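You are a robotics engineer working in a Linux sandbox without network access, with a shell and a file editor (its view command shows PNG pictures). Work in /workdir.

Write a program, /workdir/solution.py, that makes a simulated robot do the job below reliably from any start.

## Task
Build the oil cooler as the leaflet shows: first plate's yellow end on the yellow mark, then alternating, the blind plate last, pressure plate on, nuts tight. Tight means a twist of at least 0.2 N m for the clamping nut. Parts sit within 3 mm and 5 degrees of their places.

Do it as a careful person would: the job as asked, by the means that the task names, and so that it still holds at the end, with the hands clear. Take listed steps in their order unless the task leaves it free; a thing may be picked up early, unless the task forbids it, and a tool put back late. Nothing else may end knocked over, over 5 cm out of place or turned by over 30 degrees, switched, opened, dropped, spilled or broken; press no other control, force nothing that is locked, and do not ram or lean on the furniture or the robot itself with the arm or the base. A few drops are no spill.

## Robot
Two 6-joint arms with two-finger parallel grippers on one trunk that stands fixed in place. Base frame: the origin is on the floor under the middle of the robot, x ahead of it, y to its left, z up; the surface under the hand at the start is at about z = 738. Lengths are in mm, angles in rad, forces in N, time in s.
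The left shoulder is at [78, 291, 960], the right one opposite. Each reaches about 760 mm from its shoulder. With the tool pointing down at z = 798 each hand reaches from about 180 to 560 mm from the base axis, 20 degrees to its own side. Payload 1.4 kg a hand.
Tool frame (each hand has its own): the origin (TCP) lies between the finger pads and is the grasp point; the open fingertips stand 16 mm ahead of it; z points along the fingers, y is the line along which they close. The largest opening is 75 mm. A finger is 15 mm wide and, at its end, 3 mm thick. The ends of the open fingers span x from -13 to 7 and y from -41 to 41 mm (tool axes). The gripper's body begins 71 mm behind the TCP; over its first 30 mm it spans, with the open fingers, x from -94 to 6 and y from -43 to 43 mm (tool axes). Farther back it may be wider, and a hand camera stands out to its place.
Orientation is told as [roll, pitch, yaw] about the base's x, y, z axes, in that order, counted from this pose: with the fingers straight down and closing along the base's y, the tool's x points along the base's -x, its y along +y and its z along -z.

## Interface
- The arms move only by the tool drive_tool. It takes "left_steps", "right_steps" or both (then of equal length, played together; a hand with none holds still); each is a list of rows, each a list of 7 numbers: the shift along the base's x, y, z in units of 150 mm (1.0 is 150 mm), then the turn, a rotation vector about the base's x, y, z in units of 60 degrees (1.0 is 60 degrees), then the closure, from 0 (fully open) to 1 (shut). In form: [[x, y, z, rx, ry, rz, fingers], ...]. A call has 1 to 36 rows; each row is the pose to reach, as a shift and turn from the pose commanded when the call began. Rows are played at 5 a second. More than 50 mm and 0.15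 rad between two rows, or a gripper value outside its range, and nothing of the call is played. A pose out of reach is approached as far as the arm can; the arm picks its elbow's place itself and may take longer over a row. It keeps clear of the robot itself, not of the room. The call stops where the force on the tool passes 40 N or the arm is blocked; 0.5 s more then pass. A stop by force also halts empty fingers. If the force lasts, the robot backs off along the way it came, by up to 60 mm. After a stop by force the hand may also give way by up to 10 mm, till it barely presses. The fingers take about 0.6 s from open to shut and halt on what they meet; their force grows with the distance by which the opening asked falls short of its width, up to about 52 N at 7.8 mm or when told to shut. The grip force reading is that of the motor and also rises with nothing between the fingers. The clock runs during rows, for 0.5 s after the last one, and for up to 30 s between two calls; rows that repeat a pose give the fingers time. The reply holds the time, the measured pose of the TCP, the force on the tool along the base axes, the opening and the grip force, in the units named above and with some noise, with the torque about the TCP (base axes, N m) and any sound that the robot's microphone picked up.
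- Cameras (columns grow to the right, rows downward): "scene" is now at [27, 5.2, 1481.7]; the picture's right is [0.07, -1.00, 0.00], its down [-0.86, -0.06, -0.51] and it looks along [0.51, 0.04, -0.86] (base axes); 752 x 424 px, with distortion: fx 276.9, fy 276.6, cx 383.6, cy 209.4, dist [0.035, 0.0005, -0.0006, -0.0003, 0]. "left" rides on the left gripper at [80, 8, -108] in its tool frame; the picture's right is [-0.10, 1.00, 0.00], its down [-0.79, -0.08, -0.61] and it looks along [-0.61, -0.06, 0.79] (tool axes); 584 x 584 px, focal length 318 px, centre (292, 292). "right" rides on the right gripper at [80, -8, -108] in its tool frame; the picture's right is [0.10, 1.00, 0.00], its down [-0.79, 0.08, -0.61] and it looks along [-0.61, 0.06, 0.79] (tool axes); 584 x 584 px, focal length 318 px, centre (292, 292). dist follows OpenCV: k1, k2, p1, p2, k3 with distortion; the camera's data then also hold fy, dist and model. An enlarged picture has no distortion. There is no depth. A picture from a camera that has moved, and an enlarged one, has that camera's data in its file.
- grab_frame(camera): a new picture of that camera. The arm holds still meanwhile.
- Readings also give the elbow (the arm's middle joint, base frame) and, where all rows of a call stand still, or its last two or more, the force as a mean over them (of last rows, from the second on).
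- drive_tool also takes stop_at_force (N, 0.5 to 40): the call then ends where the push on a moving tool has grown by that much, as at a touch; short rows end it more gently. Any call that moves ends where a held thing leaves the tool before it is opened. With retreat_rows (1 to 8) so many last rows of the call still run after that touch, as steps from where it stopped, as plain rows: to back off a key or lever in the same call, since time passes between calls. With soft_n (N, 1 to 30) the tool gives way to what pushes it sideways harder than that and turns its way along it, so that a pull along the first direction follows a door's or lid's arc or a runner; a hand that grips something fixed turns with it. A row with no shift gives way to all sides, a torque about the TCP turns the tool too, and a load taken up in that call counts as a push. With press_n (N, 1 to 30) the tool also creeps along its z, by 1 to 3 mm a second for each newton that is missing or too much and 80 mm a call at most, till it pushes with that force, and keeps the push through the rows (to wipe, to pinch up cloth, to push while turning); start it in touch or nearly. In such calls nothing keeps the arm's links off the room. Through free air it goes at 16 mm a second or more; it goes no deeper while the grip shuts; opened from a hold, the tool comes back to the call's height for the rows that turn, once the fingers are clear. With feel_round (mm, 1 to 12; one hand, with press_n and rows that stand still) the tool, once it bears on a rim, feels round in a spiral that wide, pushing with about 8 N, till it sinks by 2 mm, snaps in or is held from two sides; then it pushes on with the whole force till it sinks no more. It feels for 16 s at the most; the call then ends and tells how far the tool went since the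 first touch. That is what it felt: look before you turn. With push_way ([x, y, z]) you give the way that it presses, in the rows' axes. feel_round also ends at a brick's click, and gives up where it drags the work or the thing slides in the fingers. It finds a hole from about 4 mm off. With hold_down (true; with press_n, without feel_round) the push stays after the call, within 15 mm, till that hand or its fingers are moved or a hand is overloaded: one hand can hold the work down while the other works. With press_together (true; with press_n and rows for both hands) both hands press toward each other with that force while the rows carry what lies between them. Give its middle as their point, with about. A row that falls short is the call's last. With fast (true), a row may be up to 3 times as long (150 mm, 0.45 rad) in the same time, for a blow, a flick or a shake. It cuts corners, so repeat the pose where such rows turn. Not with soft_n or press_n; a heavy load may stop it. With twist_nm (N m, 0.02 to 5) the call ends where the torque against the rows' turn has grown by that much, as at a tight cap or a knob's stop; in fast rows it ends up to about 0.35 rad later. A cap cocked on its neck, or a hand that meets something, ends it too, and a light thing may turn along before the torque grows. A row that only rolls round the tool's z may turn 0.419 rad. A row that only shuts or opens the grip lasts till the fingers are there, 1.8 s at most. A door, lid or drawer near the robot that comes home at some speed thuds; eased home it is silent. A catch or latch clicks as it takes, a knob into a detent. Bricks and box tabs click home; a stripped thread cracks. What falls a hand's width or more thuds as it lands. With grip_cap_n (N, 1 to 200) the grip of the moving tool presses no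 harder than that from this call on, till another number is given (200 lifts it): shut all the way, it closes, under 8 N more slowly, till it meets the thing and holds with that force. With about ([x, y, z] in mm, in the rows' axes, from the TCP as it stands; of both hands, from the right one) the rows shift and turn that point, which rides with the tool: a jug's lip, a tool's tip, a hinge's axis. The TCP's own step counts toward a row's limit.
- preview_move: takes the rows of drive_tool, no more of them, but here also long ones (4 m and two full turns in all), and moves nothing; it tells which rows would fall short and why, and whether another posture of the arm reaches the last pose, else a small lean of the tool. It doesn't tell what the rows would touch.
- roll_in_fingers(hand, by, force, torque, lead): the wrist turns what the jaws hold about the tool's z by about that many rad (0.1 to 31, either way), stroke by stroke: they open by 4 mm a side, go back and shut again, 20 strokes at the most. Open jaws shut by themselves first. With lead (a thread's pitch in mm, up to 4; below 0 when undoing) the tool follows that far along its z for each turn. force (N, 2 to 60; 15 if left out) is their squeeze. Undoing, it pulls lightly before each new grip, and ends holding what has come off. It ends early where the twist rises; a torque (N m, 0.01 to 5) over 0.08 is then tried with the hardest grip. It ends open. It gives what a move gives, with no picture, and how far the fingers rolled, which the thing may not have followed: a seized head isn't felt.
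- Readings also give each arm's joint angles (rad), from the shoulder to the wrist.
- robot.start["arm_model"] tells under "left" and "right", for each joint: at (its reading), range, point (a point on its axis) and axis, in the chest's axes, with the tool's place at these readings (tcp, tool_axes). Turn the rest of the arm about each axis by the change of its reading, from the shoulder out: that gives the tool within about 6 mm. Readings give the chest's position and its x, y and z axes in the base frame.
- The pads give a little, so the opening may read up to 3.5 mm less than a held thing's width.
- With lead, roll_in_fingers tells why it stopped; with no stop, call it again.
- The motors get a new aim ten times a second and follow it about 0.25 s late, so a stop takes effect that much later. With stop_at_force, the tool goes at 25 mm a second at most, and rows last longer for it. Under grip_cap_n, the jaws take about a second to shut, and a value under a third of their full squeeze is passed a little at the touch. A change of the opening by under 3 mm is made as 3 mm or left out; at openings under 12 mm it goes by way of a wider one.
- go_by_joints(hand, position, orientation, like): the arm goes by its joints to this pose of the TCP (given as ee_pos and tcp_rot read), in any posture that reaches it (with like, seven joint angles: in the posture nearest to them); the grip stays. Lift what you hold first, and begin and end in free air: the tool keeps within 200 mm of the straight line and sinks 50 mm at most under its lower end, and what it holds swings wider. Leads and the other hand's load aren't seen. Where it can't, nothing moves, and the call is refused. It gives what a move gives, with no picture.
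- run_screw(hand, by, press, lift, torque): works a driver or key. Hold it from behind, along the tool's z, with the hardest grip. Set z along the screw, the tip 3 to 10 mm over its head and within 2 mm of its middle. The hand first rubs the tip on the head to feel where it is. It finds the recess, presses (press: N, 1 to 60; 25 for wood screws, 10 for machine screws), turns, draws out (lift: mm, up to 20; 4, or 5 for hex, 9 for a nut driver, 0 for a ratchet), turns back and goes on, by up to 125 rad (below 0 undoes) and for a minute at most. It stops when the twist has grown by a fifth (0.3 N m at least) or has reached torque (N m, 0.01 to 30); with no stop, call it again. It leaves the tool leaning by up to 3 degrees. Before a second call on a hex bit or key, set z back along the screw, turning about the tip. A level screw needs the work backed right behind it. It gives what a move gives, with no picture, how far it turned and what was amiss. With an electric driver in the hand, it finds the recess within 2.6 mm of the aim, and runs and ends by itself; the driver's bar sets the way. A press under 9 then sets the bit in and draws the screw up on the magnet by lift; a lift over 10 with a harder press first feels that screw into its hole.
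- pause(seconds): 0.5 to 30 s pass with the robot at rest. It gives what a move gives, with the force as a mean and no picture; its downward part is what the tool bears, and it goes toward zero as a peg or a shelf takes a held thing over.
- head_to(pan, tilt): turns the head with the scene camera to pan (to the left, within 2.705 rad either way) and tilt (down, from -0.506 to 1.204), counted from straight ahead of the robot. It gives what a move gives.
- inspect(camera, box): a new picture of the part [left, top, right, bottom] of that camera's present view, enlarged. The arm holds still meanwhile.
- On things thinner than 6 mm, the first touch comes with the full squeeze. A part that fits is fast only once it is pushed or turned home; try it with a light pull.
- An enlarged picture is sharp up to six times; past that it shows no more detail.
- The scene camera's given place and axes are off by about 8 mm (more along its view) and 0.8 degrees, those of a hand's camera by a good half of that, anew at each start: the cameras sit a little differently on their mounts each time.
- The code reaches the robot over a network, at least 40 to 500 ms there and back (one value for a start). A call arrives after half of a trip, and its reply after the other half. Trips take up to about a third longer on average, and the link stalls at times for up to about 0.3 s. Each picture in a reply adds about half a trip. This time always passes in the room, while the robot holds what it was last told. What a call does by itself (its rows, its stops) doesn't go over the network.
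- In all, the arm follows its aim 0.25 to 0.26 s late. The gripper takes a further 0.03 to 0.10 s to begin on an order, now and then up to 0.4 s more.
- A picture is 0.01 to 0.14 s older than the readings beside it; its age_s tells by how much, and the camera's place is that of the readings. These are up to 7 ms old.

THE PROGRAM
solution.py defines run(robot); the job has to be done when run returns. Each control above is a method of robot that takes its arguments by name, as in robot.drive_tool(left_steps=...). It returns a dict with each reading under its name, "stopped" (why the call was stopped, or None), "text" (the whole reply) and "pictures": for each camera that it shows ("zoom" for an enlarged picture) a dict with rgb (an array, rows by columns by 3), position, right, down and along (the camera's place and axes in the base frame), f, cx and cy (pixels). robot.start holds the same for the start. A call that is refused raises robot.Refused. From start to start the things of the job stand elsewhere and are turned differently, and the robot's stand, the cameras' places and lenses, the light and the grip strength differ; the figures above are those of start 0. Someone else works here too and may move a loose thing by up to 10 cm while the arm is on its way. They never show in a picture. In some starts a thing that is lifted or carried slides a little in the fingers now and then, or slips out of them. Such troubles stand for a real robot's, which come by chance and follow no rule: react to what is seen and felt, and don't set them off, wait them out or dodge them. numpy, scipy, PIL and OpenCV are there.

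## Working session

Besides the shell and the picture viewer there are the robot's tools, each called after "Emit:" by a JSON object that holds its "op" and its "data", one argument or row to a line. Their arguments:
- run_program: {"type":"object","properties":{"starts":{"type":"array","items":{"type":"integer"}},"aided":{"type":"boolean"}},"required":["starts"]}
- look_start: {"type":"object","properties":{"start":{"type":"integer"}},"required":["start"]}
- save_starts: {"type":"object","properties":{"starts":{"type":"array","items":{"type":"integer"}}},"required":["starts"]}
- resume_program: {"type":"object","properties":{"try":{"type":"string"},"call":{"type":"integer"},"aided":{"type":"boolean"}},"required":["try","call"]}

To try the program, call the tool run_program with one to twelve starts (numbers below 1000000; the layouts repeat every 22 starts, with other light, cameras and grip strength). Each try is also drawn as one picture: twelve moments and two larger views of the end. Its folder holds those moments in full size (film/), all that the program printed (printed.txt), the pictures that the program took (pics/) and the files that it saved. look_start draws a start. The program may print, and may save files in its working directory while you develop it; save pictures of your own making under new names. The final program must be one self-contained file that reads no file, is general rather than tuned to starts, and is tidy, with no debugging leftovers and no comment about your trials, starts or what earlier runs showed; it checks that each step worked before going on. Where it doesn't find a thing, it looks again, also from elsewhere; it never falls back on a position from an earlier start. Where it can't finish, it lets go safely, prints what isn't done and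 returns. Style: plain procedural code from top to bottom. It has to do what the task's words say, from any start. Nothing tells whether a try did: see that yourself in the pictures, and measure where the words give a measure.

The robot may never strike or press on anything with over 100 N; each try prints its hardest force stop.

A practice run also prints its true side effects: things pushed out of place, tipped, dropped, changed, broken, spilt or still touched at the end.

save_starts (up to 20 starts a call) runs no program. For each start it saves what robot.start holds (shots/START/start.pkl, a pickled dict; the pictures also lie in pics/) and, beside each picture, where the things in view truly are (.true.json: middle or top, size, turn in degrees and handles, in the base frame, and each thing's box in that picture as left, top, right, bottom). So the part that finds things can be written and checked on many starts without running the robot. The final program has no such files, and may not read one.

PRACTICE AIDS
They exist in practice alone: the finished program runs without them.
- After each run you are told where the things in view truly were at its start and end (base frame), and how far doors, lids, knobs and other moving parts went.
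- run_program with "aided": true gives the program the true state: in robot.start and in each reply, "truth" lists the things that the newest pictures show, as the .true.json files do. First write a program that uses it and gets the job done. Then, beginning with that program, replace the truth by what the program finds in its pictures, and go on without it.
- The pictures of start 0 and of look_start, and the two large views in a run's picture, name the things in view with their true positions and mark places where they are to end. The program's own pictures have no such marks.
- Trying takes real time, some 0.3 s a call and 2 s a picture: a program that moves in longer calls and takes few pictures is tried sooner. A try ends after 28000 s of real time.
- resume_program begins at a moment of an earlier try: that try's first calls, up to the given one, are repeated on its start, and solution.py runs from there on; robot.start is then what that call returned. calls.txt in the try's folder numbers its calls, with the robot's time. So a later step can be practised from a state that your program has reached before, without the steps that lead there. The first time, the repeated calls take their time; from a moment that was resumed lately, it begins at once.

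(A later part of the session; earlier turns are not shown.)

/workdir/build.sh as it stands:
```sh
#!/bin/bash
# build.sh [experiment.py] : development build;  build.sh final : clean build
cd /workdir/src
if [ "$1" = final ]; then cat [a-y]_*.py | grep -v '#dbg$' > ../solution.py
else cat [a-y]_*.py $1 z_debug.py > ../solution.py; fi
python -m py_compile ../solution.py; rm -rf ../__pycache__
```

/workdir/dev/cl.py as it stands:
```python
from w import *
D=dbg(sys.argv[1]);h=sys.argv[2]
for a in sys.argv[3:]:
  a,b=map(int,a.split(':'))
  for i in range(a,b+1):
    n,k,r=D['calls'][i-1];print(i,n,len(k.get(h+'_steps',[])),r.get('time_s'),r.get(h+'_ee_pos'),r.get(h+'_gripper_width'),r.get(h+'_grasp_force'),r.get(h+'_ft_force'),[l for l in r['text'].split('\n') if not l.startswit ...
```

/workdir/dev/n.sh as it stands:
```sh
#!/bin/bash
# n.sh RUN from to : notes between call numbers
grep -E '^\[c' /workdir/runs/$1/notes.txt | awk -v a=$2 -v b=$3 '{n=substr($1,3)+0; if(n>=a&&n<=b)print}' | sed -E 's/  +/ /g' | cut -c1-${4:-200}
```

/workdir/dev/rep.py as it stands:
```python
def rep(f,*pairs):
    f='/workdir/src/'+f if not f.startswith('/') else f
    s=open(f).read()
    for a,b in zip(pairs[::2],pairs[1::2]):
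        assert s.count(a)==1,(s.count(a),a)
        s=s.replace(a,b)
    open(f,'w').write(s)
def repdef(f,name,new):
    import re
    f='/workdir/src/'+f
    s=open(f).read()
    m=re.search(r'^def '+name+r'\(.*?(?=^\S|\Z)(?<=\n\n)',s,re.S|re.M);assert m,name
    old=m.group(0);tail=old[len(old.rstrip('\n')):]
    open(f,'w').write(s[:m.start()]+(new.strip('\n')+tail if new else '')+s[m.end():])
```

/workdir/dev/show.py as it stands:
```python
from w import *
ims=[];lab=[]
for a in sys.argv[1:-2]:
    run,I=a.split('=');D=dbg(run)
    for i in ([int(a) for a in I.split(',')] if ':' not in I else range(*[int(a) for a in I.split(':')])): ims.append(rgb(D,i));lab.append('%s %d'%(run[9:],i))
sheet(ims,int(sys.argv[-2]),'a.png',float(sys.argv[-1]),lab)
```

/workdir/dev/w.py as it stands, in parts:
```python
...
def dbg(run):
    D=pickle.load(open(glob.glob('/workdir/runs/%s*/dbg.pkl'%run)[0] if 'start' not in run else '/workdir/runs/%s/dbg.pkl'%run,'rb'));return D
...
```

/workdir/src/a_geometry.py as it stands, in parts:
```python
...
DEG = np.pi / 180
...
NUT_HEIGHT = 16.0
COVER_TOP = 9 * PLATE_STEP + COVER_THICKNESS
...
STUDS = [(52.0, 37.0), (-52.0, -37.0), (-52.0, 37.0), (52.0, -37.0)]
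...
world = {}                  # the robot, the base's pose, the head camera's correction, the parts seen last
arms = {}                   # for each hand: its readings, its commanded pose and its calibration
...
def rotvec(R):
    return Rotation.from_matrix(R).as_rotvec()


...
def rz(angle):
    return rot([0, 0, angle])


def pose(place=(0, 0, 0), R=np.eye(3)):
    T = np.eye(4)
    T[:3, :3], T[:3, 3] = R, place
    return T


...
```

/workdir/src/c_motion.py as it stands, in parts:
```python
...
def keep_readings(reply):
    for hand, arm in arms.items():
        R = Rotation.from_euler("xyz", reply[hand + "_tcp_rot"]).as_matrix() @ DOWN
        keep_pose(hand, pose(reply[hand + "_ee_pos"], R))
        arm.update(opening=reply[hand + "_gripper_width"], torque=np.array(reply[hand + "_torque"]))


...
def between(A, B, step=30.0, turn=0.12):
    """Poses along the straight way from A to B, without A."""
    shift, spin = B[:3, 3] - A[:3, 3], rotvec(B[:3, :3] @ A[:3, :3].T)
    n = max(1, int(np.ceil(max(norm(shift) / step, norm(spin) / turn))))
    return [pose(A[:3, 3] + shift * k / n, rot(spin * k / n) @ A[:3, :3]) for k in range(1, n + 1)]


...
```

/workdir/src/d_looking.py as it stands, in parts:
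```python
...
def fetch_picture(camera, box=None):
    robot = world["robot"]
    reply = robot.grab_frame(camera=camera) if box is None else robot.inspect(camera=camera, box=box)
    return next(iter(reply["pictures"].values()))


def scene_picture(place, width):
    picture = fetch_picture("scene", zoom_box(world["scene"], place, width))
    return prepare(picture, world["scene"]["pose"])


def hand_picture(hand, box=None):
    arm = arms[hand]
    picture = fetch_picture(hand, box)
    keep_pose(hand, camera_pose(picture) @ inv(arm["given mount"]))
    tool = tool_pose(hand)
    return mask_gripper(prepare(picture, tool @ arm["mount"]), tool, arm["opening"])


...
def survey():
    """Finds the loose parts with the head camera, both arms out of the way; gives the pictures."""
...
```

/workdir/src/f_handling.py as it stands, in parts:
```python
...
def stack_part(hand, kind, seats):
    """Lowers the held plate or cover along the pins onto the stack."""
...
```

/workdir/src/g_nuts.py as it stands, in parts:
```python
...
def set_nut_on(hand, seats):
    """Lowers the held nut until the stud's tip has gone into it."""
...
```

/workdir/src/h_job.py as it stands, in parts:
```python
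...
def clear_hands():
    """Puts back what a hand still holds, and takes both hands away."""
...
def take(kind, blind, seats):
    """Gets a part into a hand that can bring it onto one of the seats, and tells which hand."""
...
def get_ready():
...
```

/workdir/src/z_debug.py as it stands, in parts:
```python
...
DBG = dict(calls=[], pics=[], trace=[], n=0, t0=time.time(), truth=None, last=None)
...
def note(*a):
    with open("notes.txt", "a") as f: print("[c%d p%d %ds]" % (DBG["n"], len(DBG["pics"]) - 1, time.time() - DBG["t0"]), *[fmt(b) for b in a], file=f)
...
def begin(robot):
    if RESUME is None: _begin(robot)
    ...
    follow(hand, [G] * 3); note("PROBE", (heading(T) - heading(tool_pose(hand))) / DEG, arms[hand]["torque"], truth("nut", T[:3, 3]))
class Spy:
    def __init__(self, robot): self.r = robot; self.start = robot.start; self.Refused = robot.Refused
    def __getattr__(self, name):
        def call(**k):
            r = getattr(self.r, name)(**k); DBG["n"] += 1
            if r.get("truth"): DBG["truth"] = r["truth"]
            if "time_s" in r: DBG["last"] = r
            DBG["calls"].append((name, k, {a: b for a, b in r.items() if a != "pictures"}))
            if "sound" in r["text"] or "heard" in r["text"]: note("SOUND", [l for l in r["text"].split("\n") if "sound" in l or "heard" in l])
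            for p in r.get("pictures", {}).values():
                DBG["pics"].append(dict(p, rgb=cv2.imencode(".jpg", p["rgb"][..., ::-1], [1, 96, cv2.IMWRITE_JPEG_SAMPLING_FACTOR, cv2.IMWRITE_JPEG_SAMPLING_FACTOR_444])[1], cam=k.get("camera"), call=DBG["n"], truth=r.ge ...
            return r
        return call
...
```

```bash
cd /workdir/dev && cat > slips.py <<'E'
from w import *
for d in sorted(glob.glob('/workdir/runs/%s*'%sys.argv[1])):
  run=d.split('/')[-1];D=dbg(run);C=D['calls'];print(run)
  for i,(n,k,r) in enumerate(C):
    if r.get('stopped') and 'torque' not in r['stopped']:
        h='left' if 'left_steps' in k else 'right'
        prev=[c[2] for c in C[:i] if h+'_ee_pos' in c[2]][-2:];nx=[c[2] for c in C[i+1:] if h+'_ee_pos' in c[2]][:1]
        print(' ',i+1,h[0],r['stopped'][11:17],'/%d'%len(k[h+'_steps']),[(round(p['time_s']-r['time_s'],1),*np.round(p[h+'_ee_pos']).astype(int).tolist(),p[h+'_gripper_width'],p[h+'_grasp_force']) for p in prev+[r]],[(p[h+'_gripper_width'],p[h+'_grasp_force']) for p in nx],[l for c in C[i:i+3] for l in c[2]['text'].split('\n') if 'thud' in l])
E
python slips.py 025; python cl.py 025_start7 right 269:270 272:273 | cut -c1-120; grep -E 'SURVEY' ../runs/025_start7/notes.txt | tail -17 | sed -E 's/  +/ /g; s/ -?0\. +-?0\. +-?0\. //g; s/, False//g' | cut -c1-200 | head -11; python - <<'E'
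from w import *
D=dbg('025_start7')
for i,(n,k,r) in enumerate(D['calls']):
    if n=='inspect' and k['camera']=='scene' and 350<i<750:
        t=[(t['centre'],t['tilt']) for t in r['truth'] if 'clamping' in t['name'] and t['tilt']>5]
        if t:print(i,t)
E
```

```text
025_start2
  254 r row 6  /35 [(-3.5, 650, -201, 764, 22.1, 50.4), (-2.2, 648, -202, 779, 22.1, 50.5), (0.0, 621, -208, 908, 0.0, 38.6)] [(0.0, 38.6)] []
  412 l row 5  /10 [(-3.4, 375, 81, 778, 13.9, 49.7), (-2.0, 376, 79, 799, 13.9, 50.3), (0.0, 386, 72, 916, 0.0, 38.4)] [(0.0, 38.2)] []
025_start7
  533 l row 12 /13 [(-5.5, 495, 50, 853, 40.4, 0.1), (-4.0, 495, 50, 853, 24.4, 31.7), (0.0, 510, 45, 856, 18.4, 0.0)] [(18.4, 0.2)] []
  582 l row 13 /20 [(-5.4, 496, 50, 854, 39.8, 0.0), (-3.8, 495, 50, 853, 24.8, 32.7), (0.0, 508, 45, 858, 18.8, 0.1)] [(18.8, 0.1)] []
  616 l row 17 /20 [(-6.3, 495, 49, 854, 39.8, 0.0), (-4.1, 495, 50, 854, 24.8, 32.9), (0.0, 501, 45, 858, 19.0, 0.1)] [(19.0, 0.0)] []
  636 l row 17 /20 [(-7.6, 497, 50, 854, 40.0, 0.0), (-5.6, 496, 52, 854, 25.0, 32.7), (0.0, 500, 44, 856, 19.2, 0.1)] [(19.0, 0.1)] []
  665 l row 14 /20 [(-6.0, 494, 49, 853, 39.8, 0.0), (-4.0, 494, 49, 853, 25.0, 32.5), (0.0, 506, 44, 858, 19.0, 0.0)] [(19.0, 0.0)] []
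  726 l row 12 /12 [(-4.9, 495, 49, 853, 39.6, 0.1), (-3.4, 494, 49, 853, 24.6, 32.6), (0.0, 506, 47, 856, 18.8, 1.8)] [(18.6, 0.1)] []
  768 r row 4  /17 [(-3.8, 456, -397, 756, 24.6, 54.6), (-2.3, 456, -396, 776, 24.6, 54.8), (0.0, 458, -395, 869, 0.0, 41.6)] [(0.0, 41.9)] []
  788 r row 7  /17 [(-4.9, 402, -374, 754, 24.4, 54.8), (-3.4, 402, -376, 775, 24.4, 54.9), (0.0, 408, -368, 905, 0.0, 42.8)] [(0.0, 41.8)] ['heard: thud']
269 drive_tool 2 464.8 [673.4, -315.2, 758.9] 22.0 54.4 [4.3, -1.4, 1.8] []
270 drive_tool 3 466.3 [672.4, -315.3, 775.6] 23.6 0.3 [0.1, 0.3, -1.6] []
272 pause 0 468.5 [674.9, -315.3, 782.2] 0.0 42.6 [4.9, -0.4, -1.8] []
273 drive_tool 2 470.0 [675.1, -315.4, 784.7] 10.0 0.0 [-2.5, -0.3, -0.6] []
[c278 p82 380s] SURVEY ((plate, (([656.48 30.96 750.43 -0.03 0.01 82.85], True), ([ 682.74 -235.78 751.27 0.05 0.01 106.29]))), (cover, (([402.6 8.68 742.55 -0.19 0.03 94.7 ]))), (nut, (([ 402.6 -381.
[c540 p130 899s] SURVEY ((plate, ()), (cover, ()), (nut, (([ 402.62 -381.54 750.81]), ([346. 378.98 750.79]), ([ 457.68 -400.28 750.79]))))
[c589 p142 987s] SURVEY ((plate, ()), (cover, ()), (nut, (([ 402.57 -381.53 750.82]), ([345.98 378.96 750.79]), ([ 457.7 -400.23 750.81]))))
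[c623 p150 1051s] SURVEY ((plate, ()), (cover, ()), (nut, (([ 402.57 -381.53 750.82]), ([345.97 379.01 750.79]), ([ 457.72 -400.25 750.8]))))
[c643 p156 1089s] SURVEY ((plate, ()), (cover, ()), (nut, (([ 402.58 -381.52 750.82]), ([345.98 379. 750.79]), ([ 457.66 -400.22 750.78]))))
[c672 p164 1161s] SURVEY ((plate, ()), (cover, ()), (nut, (([ 402.63 -381.54 750.83]), ([346. 379.02 750.79]), ([ 457.7 -400.26 750.79]))))
[c733 p176 1336s] SURVEY ((plate, ()), (cover, ()), (nut, (([ 402.62 -381.54 750.83]), ([345.98 378.99 750.78]), ([ 457.71 -400.26 750.79]))))
[c775 p187 1381s] SURVEY ((plate, ()), (cover, ()), (nut, (([ 402.57 -381.52 750.81]), ([345.97 378.99 750.79]))))
[c794 p194 1402s] SURVEY ((plate, ()), (cover, ()), (nut, (([345.99 379.03 750.8]), ([ 467.55 -355.36 750.76]))))
[c804 p199 1420s] SURVEY ((plate, ()), (cover, ()), (nut, (([345.98 379.01 750.79]), ([ 467.56 -355.36 750.78]))))
[c814 p204 1439s] SURVEY ((plate, ()), (cover, ()), (nut, (([345.98 378.99 750.79]), ([ 467.53 -355.37 750.77]))))
```

View /workdir/runs/025_start7/film.png

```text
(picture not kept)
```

```bash
cd /workdir/dev && ./n.sh 025_start7 400 600 130 | grep -vE 'SURVEY|STOPPED|lying|held nut' | cut -c1-120 | head -50; ./n.sh 025_start2 535 575 140 | grep -vE 'SURVEY'|cut -c1-130; ./n.sh 025_start7 795 800 200
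```

```text
[c405 p114 534s] down [1.31 0.63 0.19] 88.20
[c406 p114 535s] shut 24.60 26.00
[c411 p117 543s] base [ 0.31 -1.23 -1.54 -0.36 0.26 0.03] 0.83
[c411 p117 543s] nut at [-3.15 0.12 21.78] (((497.00, 50.00, 869.00), -111.00, 1))
[c421 p119 553s] base [-0.09 -0.8 -1.79 -0.29 0.34 -0.02] 0.84
[c421 p119 553s] nut at [-0.4 0.05 -4.47] (((497.00, 52.00, 842.00), -111.00, 0))
[c424 p120 556s] base [ 0.72 -1. -1.77 -0.45 0.35 -0.01] 0.65
[c425 p121 556s] GAP [-1.45 0.17 9.05 0.35 -0.04 0. ] 1.00 (((497.00, 52.00, 842.00), -111.00, 0))
[c428 p121 564s] stroke 151.73 False [0.07 0.11 0.06] 32.40
[c434 p121 575s] stroke 151.45 False [ 0.07 -0.01 0.03] 32.70
[c439 p121 586s] stroke 151.57 False [ 0.05 -0.03 0.02] 32.40
[c443 p121 597s] stroke 151.79 False [ 0.11 -0.15 0.04] 32.20
[c447 p121 606s] stroke 151.75 False [ 0.05 -0.08 0.06] 32.50
[c451 p121 617s] stroke 151.66 False [ 0. -0.26 0.07] 33.00
[c457 p121 629s] stroke 151.84 False [ 0. -0.15 0.08] 32.80
[c463 p121 642s] stroke 151.86 False [ 0. -0.15 0.07] 32.80
[c467 p121 653s] stroke 152.05 False [ 0.05 -0.12 0.05] 32.70
[c471 p121 666s] stroke 151.50 False [0.14 0.09 0.01] 32.60
[c475 p121 679s] stroke 151.80 False [-0.03 -0.26 0.05] 31.40
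[c479 p121 693s] stroke 151.61 False [ 0.01 -0.28 0.05] 31.60
[c483 p121 707s] stroke 151.50 False [0.08 0.07 0.04] 31.70
[c487 p121 719s] stroke 151.63 False [ 0. -0.25 0.08] 31.70
[c491 p121 732s] stroke 151.87 False [-0.06 -0.26 0.07] 31.80
[c495 p121 750s] stroke 151.83 False [-0.03 -0.1 -0.08] 32.90
[c499 p121 771s] stroke 142.02 False [ 0.05 -0.13 0.31] 35.20
[c502 p122 777s] base [-0.29 0.59 0.01 -1.4 0.39 -0.15] 0.70
[c503 p123 777s] GAP [-1.55 -0.99 0.21 0.72 -0.06 0. ] 0.95 (((497.00, 52.00, 834.00), 82.00, 1))
[c506 p123 792s] stroke 150.14 False [ 0.01 -0.18 0.19] 34.60
[c510 p123 808s] stroke 109.69 False [ 0. -0.12 0.31] 30.70
[c513 p124 813s] base [ 0.66 -0.28 -0.02 -1.55 0.37 -0.02] 0.67
[c514 p125 814s] GAP [-1.42 -0.93 0.36 0.9 -0.05 0. ] 0.95 (((497.00, 52.00, 834.00), 73.00, 1))
[c517 p125 829s] stroke 149.71 False [-0.01 -0.19 0.33] 31.50
[c522 p125 848s] stroke 126.06 False [ 0.03 -0.19 0.32] 33.70
[c525 p126 854s] base [ 0.8 -0.46 0.05 -1.46 0.4 0. ] 0.68
[c526 p127 855s] GAP [-1.53 -1.1 0.08 0.72 -0.06 0. ] 0.96 (((497.00, 52.00, 834.00), 64.00, 1))
[c529 p127 871s] stroke 150.70 False [ 0.04 -0.08 0.27] 32.20
[c533 p127 887s] TROUBLE the left arm was stopped: stopped in row 12 (left hand): the held thing left the tool; the comm
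[c546 p132 906s] base [ 0.63 -0.51 0.11 -1.64 0.23 0.06] 0.68
[c547 p133 907s] GAP [-1.42 -1. 0.35 0.76 0.14 -0. ] 0.95 (((497.00, 52.00, 834.00), 57.00, 1))
[c550 p133 913s] stroke 3.98 True [-0.05 0.04 -0.06] 32.20
[c553 p134 917s] base [ 0.87 0.14 0.18 -1.32 0.48 -0.09] 0.69
[c554 p135 918s] GAP [-1.51 -1.09 -0.14 0.55 -0.15 -0. ] 0.98 (((497.00, 52.00, 834.00), 56.00, 1))
[c558 p135 925s] stroke 4.42 True [ 0. -0.07 -0.03] 32.30
[c561 p136 928s] base [ 0.64 -0.62 -0.27 -1.51 0.33 0.04] 0.68
[c562 p137 929s] GAP [-1.28 -0.92 0.37 0.75 0.02 -0. ] 0.97 (((497.00, 52.00, 834.00), 56.00, 1))
[c566 p137 943s] stroke 151.24 False [ 0.04 -0.16 0.08] 33.40
[c572 p137 958s] stroke 109.92 False [ 0.05 -0.1 0.35] 34.10
[c575 p138 963s] base [ 0.81 -0.37 -0.14 -1.59 0.27 0.05] 0.67
[c576 p139 964s] GAP [-1.51 -1.04 0.23 0.68 0.06 0. ] 0.96 (((497.00, 52.00, 834.00), 51.00, 1))
[c582 p139 976s] TROUBLE the left arm was stopped: stopped in row 13 (left hand): the held thing left the tool; the comm
[c549 p154 798s] base [-2.2 -0.95 -0.69 -0.47 0.87 -0.36] 0.62
[c550 p155 799s] GAP [-7.54 -9.52 4.21 -0.04 0.39 0. ] 0.76 (((574.00, 56.00, 855.00), -143.00, 0))
[c550 p155 799s] TROUBLE the nut is not seen on its stud (((533.00, 106.00, 806.00), -85.00, 0), ((531.00, 105.00, 802.00), 95.00,
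[c565 p160 819s] base [-2.03 -0.89 -0.73 -0.44 0.89 -0.36] 0.64
[c566 p161 820s] GAP [-7.67 -9.7 4.31 -0.29 -0.03 0. ] 0.73 (((574.00, 56.00, 855.00), -143.00, 0))
[c566 p161 820s] TROUBLE the nut is not seen on its stud (((533.00, 106.00, 806.00), -85.00, 0), ((531.00, 105.00, 802.00), 95.00,
[c795 p195 1405s] PLAN nut [-52. -37. 60.] [ 467.55 -355.36 750.76 0. 0. -0. ] right [ -5.84 1.57 1.76 180. 34. 165. ] 
[c797 p196 1408s] lying nut ()
[c797 p196 1408s] TROUBLE the nut is not where it was (((537.00, 2.00, 802.00), -87.00, 1), ((538.00, 2.00, 789.00), 93.00, 0), ((538.00, 3.00, 793.00), -87.00, 0), ((536.00, 1.00, 810.00), -87.00, 2)
```

```bash
cd /workdir/dev && python show.py 025_start2=154,155 025_start7=196,194 4 0.75
```

```text
(no output)
```

View /workdir/dev/a.png

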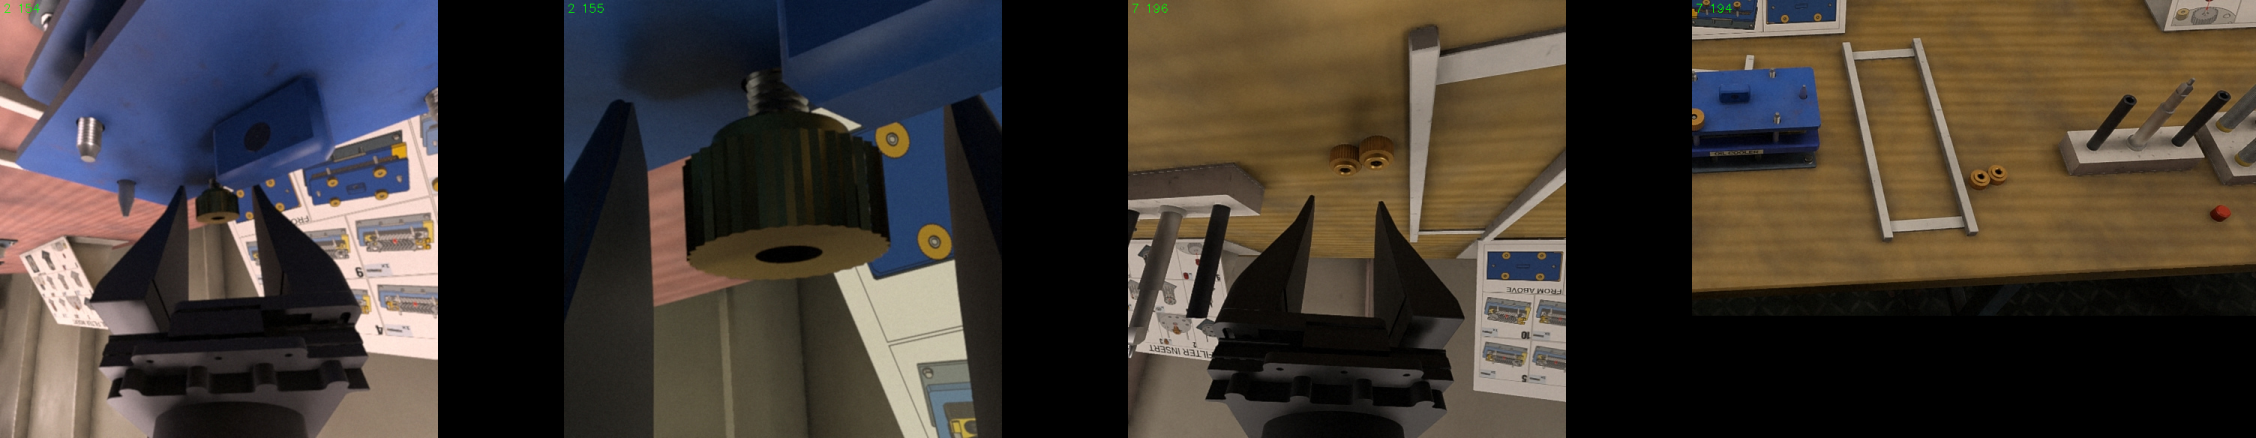

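```bash
cd /workdir/dev && cat > ed.py <<'E'
from rep import *
rep('z_debug.py','class Spy:','''DROP = dict(p=0.0, rng=np.random.default_rng(int(time.time() * 1000) % 100000), last=None, rows=(2, 8))
_command = command
def command(hand, aims, **options):
    arm = arms[hand]
    if arm["grip"] and len(aims) > 7 and DROP["last"] is not arm["taken"]:
        DROP["last"] = arm["taken"]
        if DROP["rng"].random() < DROP["p"]:
            k = min(len(aims) - 1, int(DROP["rng"].integers(*DROP["rows"]))); now = arm["aim"]
            aims = [T for A, B in zip([now] + aims, aims) for T in between(A, B, 48, 0.148)][:k + 1]
            rows = [[*(T[:3, 3] - now[:3, 3]) / 150, *rotvec(T[:3, :3] @ now[:3, :3].T) / (60 * DEG), 1 if i < k - 2 else 1 - (arm["opening"] + 4) / 75] for i, T in enumerate(aims)]
            keep_readings(world["robot"].drive_tool(**{hand + "_steps": np.round(rows, 6).tolist()})); arm["aim"] = aims[-1]
            _command(hand, [aims[-1]]); note("DROPPED", k)
            return "test drop"
    return _command(hand, aims, **options)
class Spy:''')
E
python ed.py; cat > e11.py <<'E'
def run(robot):
    begin(robot); get_ready(); DROP["p"] = 1
    nutseats = lambda s: [pose([*s, COVER_TOP + NUT_HEIGHT], rz(turn * DEG)) for turn in range(0, 360, 15)]
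    jobs = [("plate", [pose([0, 0, 2], rz(k * np.pi))]) for k in range(6)] + [("cover", [pose([0, 0, 44], rz(a)) for a in (0, np.pi)])] + [("nut", nutseats(s)) for s in STUDS]
    for kind, seats in jobs:
        try:
            hand = take(kind, False, seats)
            if kind == "nut": set_nut_on(hand, seats)
            else: stack_part(hand, kind, seats)
        except Trouble as t:
            note("T", kind, t); clear_hands()
    survey()
    fetch_picture("scene")
    for t in list(DBG["truth"]):
        if "clamping" in t["name"]: scene_picture(np.array(t["centre"]), 150); note("NUT", t["centre"], t["yaw"], t["tilt"])
        elif t["name"].endswith("plate"): note("PLATE", t["centre"], t["yaw"], t["tilt"])
    hand_picture("left")
E
cd .. && ./build.sh ../dev/e11.py
```

```text
(no output)
```

Emit:
{"op": "run_program", "data": {
  "starts": [7,3,5,8],
  "aided": true
}}

```text
start 7: the program ran to its end; ended at 423 s after 242 calls; force stops 1, the hardest at 40 N; side effects: none; picture: runs/026_start7/film.png
truly, at the start (base frame, mm): channel plate middle [370.0, 253.0, 747.0], turned -87.0 degrees; channel plate middle [458.0, 258.0, 747.0], turned -87.0 degrees; channel plate middle [546.0, 263.0, 747.0], turned -87.0 degrees; channel plate middle [634.0, 268.0, 747.0], turned -87.0 degrees; channel plate middle [420.0, -246.0, 747.0], turned -86.0 degrees; channel plate middle [507.0, -239.0, 747.0], turned -86.0 degrees; channel plate middle [595.0, -233.0, 747.0], turned -86.0 degrees; channel plate middle [683.0, -226.0, 747.0], turned -86.0 degrees; blind plate middle [658.0, 39.0, 747.0], turned -96.0 degrees; pressure plate middle [405.0, 13.0, 748.0], turned -85.0 degrees; clamping nut middle [343.0, 383.0, 739.0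], turned -111.0 degrees; clamping nut middle [511.0, 400.0, 739.0], turned -83.0 degrees; clamping nut middle [410.0, -378.0, 739.0], turned -118.0 degrees; clamping nut middle [465.0, -396.0, 739.0], turned -114.0 degrees; plate rest middle [502.0, 261.0, 738.0], turned -87.0 degrees; plate rest middle [551.0, -236.0, 738.0], turned -86.0 degrees
truly, at the end (base frame, mm): channel plate middle [374.0, 253.0, 747.0], turned -87.0 degrees; channel plate middle [459.0, 258.0, 747.0], turned -87.0 degrees; channel plate middle [547.0, 263.0, 747.0], turned -87.0 degrees; channel plate middle [634.0, 268.0, 747.0], turned -87.0 degrees; channel plate middle [417.0, -247.0, 747.0], turned -86.0 degrees; channel plate middle [500.0, -240.0, 747.0], turned -86.0 degrees; channel plate middle [508.0, -239.0, 751.0], turned -86.0 degrees; channel plate middle [683.0, -226.0, 747.0], turned -86.0 degrees; blind plate middle [658.0, 39.0, 747.0], turned -96.0 degrees; pressure plate middle [374.0, 13.0, 748.0], turned -86.0 degrees; clamping nut middle [343.0, 383.0, 739.0], turned -111.0 degrees; clamping nut middle [511.0, 399.0, 739.0], turned -87.0 degrees; clamping nut middle [409.0, -378.0, 739.0], turned -118.0 degrees; clamping nut middle [465.0, -395.0, 739.0], turned -115.0 degrees; retaining cap middle [418.0, -630.0, 739.0], turned -87.0 degrees; distance tube middle [507.0, -479.0, 813.0], turned -87.0 degrees

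start 3: the program ran to its end; ended at 284 s after 204 calls; force stops 0; side effects: none; picture: runs/026_start3/film.png
truly, at the start (base frame, mm): channel plate middle [303.0, 372.0, 755.0], turned -85.0 degrees; channel plate middle [391.0, 380.0, 755.0], turned -85.0 degrees; channel plate middle [479.0, 387.0, 755.0], turned -85.0 degrees; channel plate middle [567.0, 394.0, 755.0], turned -85.0 degrees; channel plate middle [354.0, -138.0, 755.0], turned -85.0 degrees; channel plate middle [442.0, -130.0, 755.0], turned -85.0 degrees; channel plate middle [529.0, -122.0, 755.0], turned -85.0 degrees; channel plate middle [617.0, -114.0, 755.0], turned -85.0 degrees; blind plate middle [592.0, 168.0, 755.0], turned -84.0 degrees; pressure plate middle [340.0, 140.0, 756.0], turned -86.0 degrees; clamping nut middle [390.0, 506.0, 747.0], turned -86.0 degrees; clamping nut middle [531.0, 533.0, 747.0], turned -83.0 degrees; clamping nut middle [551.0, -292.0, 747.0], turned -116.0 degrees; clamping nut middle [648.0, -261.0, 747.0], turned -104.0 degrees; distance tube middle [487.0, -349.0, 821.0], turned -84.0 degrees; drive shaft middle [494.0, -407.0, 825.0], turned -84.0 degrees
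truly, at the end (base frame, mm): channel plate middle [306.0, 374.0, 755.0], turned -84.0 degrees; channel plate middle [400.0, 381.0, 755.0], turned -86.0 degrees; channel plate middle [479.0, 387.0, 755.0], turned -85.0 degrees; channel plate middle [569.0, 394.0, 755.0], turned -85.0 degrees; channel plate middle [353.0, -138.0, 755.0], turned -85.0 degrees; channel plate middle [439.0, -131.0, 755.0], turned -85.0 degrees; channel plate middle [529.0, -122.0, 755.0], turned -85.0 degrees; channel plate middle [617.0, -114.0, 755.0], turned -85.0 degrees; blind plate middle [592.0, 168.0, 755.0], turned -84.0 degrees; pressure plate middle [341.0, 140.0, 756.0], turned -86.0 degrees; clamping nut middle [393.0, 508.0, 747.0], turned -86.0 degrees; clamping nut middle [530.0, 531.0, 747.0], turned -82.0 degrees; clamping nut middle [552.0, -291.0, 747.0], turned -116.0 degrees; clamping nut middle [648.0, -261.0, 747.0], turned -104.0 degrees; retaining cap middle [407.0, -505.0, 746.0], turned -84.0 degrees; bronze bush middle [415.0, -635.0, 753.0], turned -84.0 degrees

start 5: the program ran to its end; ended at 338 s after 192 calls; force stops 0; side effects: none; picture: runs/026_start5/film.png
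truly, at the start (base frame, mm): channel plate middle [375.0, 261.0, 762.0], turned -90.0 degrees; channel plate middle [463.0, 261.0, 762.0], turned -90.0 degrees; channel plate middle [551.0, 261.0, 762.0], turned -90.0 degrees; channel plate middle [639.0, 261.0, 762.0], turned -90.0 degrees; channel plate middle [393.0, -241.0, 762.0], turned -84.0 degrees; channel plate middle [481.0, -231.0, 762.0], turned -84.0 degrees; channel plate middle [568.0, -222.0, 762.0], turned -84.0 degrees; channel plate middle [656.0, -212.0, 762.0], turned -84.0 degrees; blind plate middle [657.0, 43.0, 762.0], turned -92.0 degrees; pressure plate middle [410.0, -1.0, 763.0], turned -84.0 degrees; clamping nut middle [425.0, 398.0, 754.0], turned -89.0 degrees; clamping nut middle [535.0, 411.0, 754.0], turned -70.0 degrees; clamping nut middle [453.0, -398.0, 754.0], turned 126.0 degrees; clamping nut middle [566.0, -414.0, 754.0], turned -78.0 degrees; plate rest middle [525.0, -226.0, 753.0], turned -84.0 degrees; plate rest middle [507.0, 261.0, 753.0], turned -90.0 degrees
truly, at the end (base frame, mm): channel plate middle [376.0, 261.0, 762.0], turned -90.0 degrees; channel plate middle [463.0, 261.0, 762.0], turned -90.0 degrees; channel plate middle [553.0, 261.0, 762.0], turned -90.0 degrees; channel plate middle [639.0, 261.0, 762.0], turned -90.0 degrees; channel plate middle [394.0, -241.0, 762.0], turned -84.0 degrees; channel plate middle [482.0, -231.0, 762.0], turned -83.0 degrees; channel plate middle [568.0, -220.0, 762.0], turned -83.0 degrees; channel plate middle [656.0, -212.0, 762.0], turned -84.0 degrees; blind plate middle [657.0, 43.0, 762.0], turned -92.0 degrees; pressure plate middle [406.0, 2.0, 763.0], turned -85.0 degrees; clamping nut middle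 [425.0, 398.0, 754.0], turned -89.0 degrees; clamping nut middle [536.0, 411.0, 754.0], turned -69.0 degrees; clamping nut middle [453.0, -398.0, 754.0], turned 126.0 degrees; clamping nut middle [566.0, -414.0, 754.0], turned -78.0 degrees; retaining cap middle [420.0, -618.0, 754.0], turned -86.0 degrees; distance tube middle [508.0, -466.0, 829.0], turned -86.0 degrees

start 8: the program ran to its end; ended at 278 s after 182 calls; force stops 0; side effects: none; picture: runs/026_start8/film.png
truly, at the start (base frame, mm): channel plate middle [339.0, 302.0, 748.0], turned -88.0 degrees; channel plate middle [427.0, 305.0, 748.0], turned -88.0 degrees; channel plate middle [515.0, 307.0, 748.0], turned -88.0 degrees; channel plate middle [603.0, 310.0, 748.0], turned -88.0 degrees; channel plate middle [366.0, -187.0, 748.0], turned -84.0 degrees; channel plate middle [453.0, -178.0, 748.0], turned -84.0 degrees; channel plate middle [541.0, -169.0, 748.0], turned -84.0 degrees; channel plate middle [628.0, -160.0, 748.0], turned -84.0 degrees; blind plate middle [628.0, 98.0, 748.0], turned -93.0 degrees; pressure plate middle [362.0, 48.0, 749.0], turned -89.0 degrees; clamping nut middle [348.0, 459.0, 740.0], turned -64.0 degrees; clamping nut middle [435.0, 443.0, 740.0], turned -65.0 degrees; clamping nut middle [406.0, -324.0, 740.0], turned -59.0 degrees; clamping nut middle [491.0, -331.0, 740.0], turned -123.0 degrees; plate rest middle [497.0, -174.0, 739.0], turned -84.0 degrees; distance tube middle [477.0, -402.0, 814.0], turned -85.0 degrees
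truly, at the end (base frame, mm): channel plate middle [338.0, 302.0, 748.0], turned -88.0 degrees; channel plate middle [432.0, 305.0, 748.0], turned -88.0 degrees; channel plate middle [517.0, 307.0, 748.0], turned -88.0 degrees; channel plate middle [601.0, 310.0, 748.0], turned -88.0 degrees; channel plate middle [367.0, -190.0, 748.0], turned -84.0 degrees; channel plate middle [454.0, -178.0, 748.0], turned -84.0 degrees; channel plate middle [541.0, -169.0, 748.0], turned -84.0 degrees; channel plate middle [628.0, -160.0, 748.0], turned -84.0 degrees; blind plate middle [628.0, 98.0, 748.0], turned -93.0 degrees; pressure plate middle [361.0, 50.0, 749.0], turned -89.0 degrees; clamping nut middle [348.0, 459.0, 740.0], turned -64.0 degrees; clamping nut middle [489.0, 462.0, 740.0], turned -68.0 degrees; clamping nut middle [409.0, -325.0, 740.0], turned -59.0 degrees; clamping nut middle [491.0, -331.0, 740.0], turned -123.0 degrees; retaining cap middle [392.0, -556.0, 739.0], turned -85.0 degrees; filter candle middle [465.0, -602.0, 803.0], turned -85.0 degrees
```

```bash
cd /workdir && for s in 7 3 5 8; do echo == $s; grep -E ' (T|NUT|PLATE|DROPPED) ' runs/026_start$s/notes.txt | sed -E 's/^\[c[0-9]+ (p[0-9]+) [0-9]+s\]/\1/; s/\.00//g; s/the (left|right) arm was stopped: //; s/p[0-9]+ (DROPPED|PLATE|T) /\1 /' | cut -c1-60 | tr '\n' ';'; echo; done
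```

```text
== 7
DROPPED 3;T plate test drop;DROPPED 6;T plate test drop;DROPPED 4;T plate test drop;DROPPED 5;T plate test drop;DROPPED 5;T plate test drop;T plate the fingers did not get down beside the plate;DROPPED 5;T cover test drop;T nut stopped in row 16 (left hand): the force on the tool p;DROPPED 5;T nut test drop;DROPPED 6;T nut test drop;T nut the nut is not seen in the fingers;PLATE (374, 253, 747) -87 0;PLATE (459, 258, 747) -87 0;PLATE (547, 263, 747) -87 0;PLATE (634, 268, 747) -87 0;PLATE (417, -247, 747) -86 0;PLATE (500, -240, 747) -86 0;PLATE (508, -239, 751) -86 0;PLATE (683, -226, 747) -86 0;PLATE (658, 39, 747) -96 0;PLATE (374, 13, 748) -86 0;p57 NUT (343, 383, 739) -111 0;p58 NUT (511, 399, 739) -87 0;p59 NUT (409, -378, 739) -118 0;p60 NUT (465, -395, 739) -115 0;
== 3
DROPPED 7;T plate test drop;DROPPED 7;T plate test drop;DROPPED 4;T plate test drop;DROPPED 2;T plate test drop;DROPPED 5;T plate test drop;DROPPED 2;T plate test drop;DROPPED 5;T cover test drop;DROPPED 5;T nut test drop;DROPPED 2;T nut test drop;T nut the nut is not where it was;DROPPED 4;T nut test drop;PLATE (306, 374, 755) -84 0;PLATE (400, 381, 755) -86 0;PLATE (479, 387, 755) -85 0;PLATE (569, 394, 755) -85 0;PLATE (353, -138, 755) -85 0;PLATE (439, -131, 755) -85 0;PLATE (529, -122, 755) -85 0;PLATE (617, -114, 755) -85 0;PLATE (592, 168, 755) -84 0;PLATE (341, 140, 756) -86 0;p55 NUT (393, 508, 747) -86 0;p56 NUT (530, 531, 747) -82 0;p57 NUT (552, -291, 747) -116 0;p58 NUT (648, -261, 747) -104 0;
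== 5
DROPPED 5;T plate test drop;DROPPED 2;T plate test drop;DROPPED 2;T plate test drop;DROPPED 7;T plate test drop;DROPPED 5;T plate test drop;DROPPED 2;T plate test drop;DROPPED 5;T cover test drop;T nut the nut is not where it was;T nut the nut is not where it was;T nut the nut is not where it was;DROPPED 2;T nut test drop;PLATE (376, 261, 762) -90 0;PLATE (463, 261, 762) -90 0;PLATE (553, 261, 762) -90 0;PLATE (639, 261, 762) -90 0;PLATE (394, -241, 762) -84 0;PLATE (482, -231, 762) -83 0;PLATE (568, -220, 762) -83 0;PLATE (656, -212, 762) -84 0;PLATE (657, 43, 762) -92 0;PLATE (406, 2, 763) -85 0;p52 NUT (425, 398, 754) -89 0;p53 NUT (536, 411, 754) -69 0;p54 NUT (453, -398, 754) 126 0;p55 NUT (566, -414, 754) -78 0;
== 8
DROPPED 3;T plate test drop;DROPPED 4;T plate test drop;DROPPED 7;T plate test drop;DROPPED 2;T plate test drop;DROPPED 4;T plate test drop;DROPPED 4;T plate test drop;DROPPED 2;T cover test drop;T nut the nut is not where it was;T nut the nut is not where it was;DROPPED 6;T nut test drop;T nut the nut is not where it was;PLATE (338, 302, 748) -88 0;PLATE (432, 305, 748) -88 0;PLATE (517, 307, 748) -88 0;PLATE (601, 310, 748) -88 0;PLATE (367, -190, 748) -84 0;PLATE (454, -178, 748) -84 0;PLATE (541, -169, 748) -84 0;PLATE (628, -160, 748) -84 0;PLATE (628, 98, 748) -93 0;PLATE (361, 50, 749) -89 0;p51 NUT (348, 459, 740) -64 0;p52 NUT (489, 462, 740) -68 0;p53 NUT (409, -325, 740) -59 0;p54 NUT (491, -331, 740) -123 0;
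```

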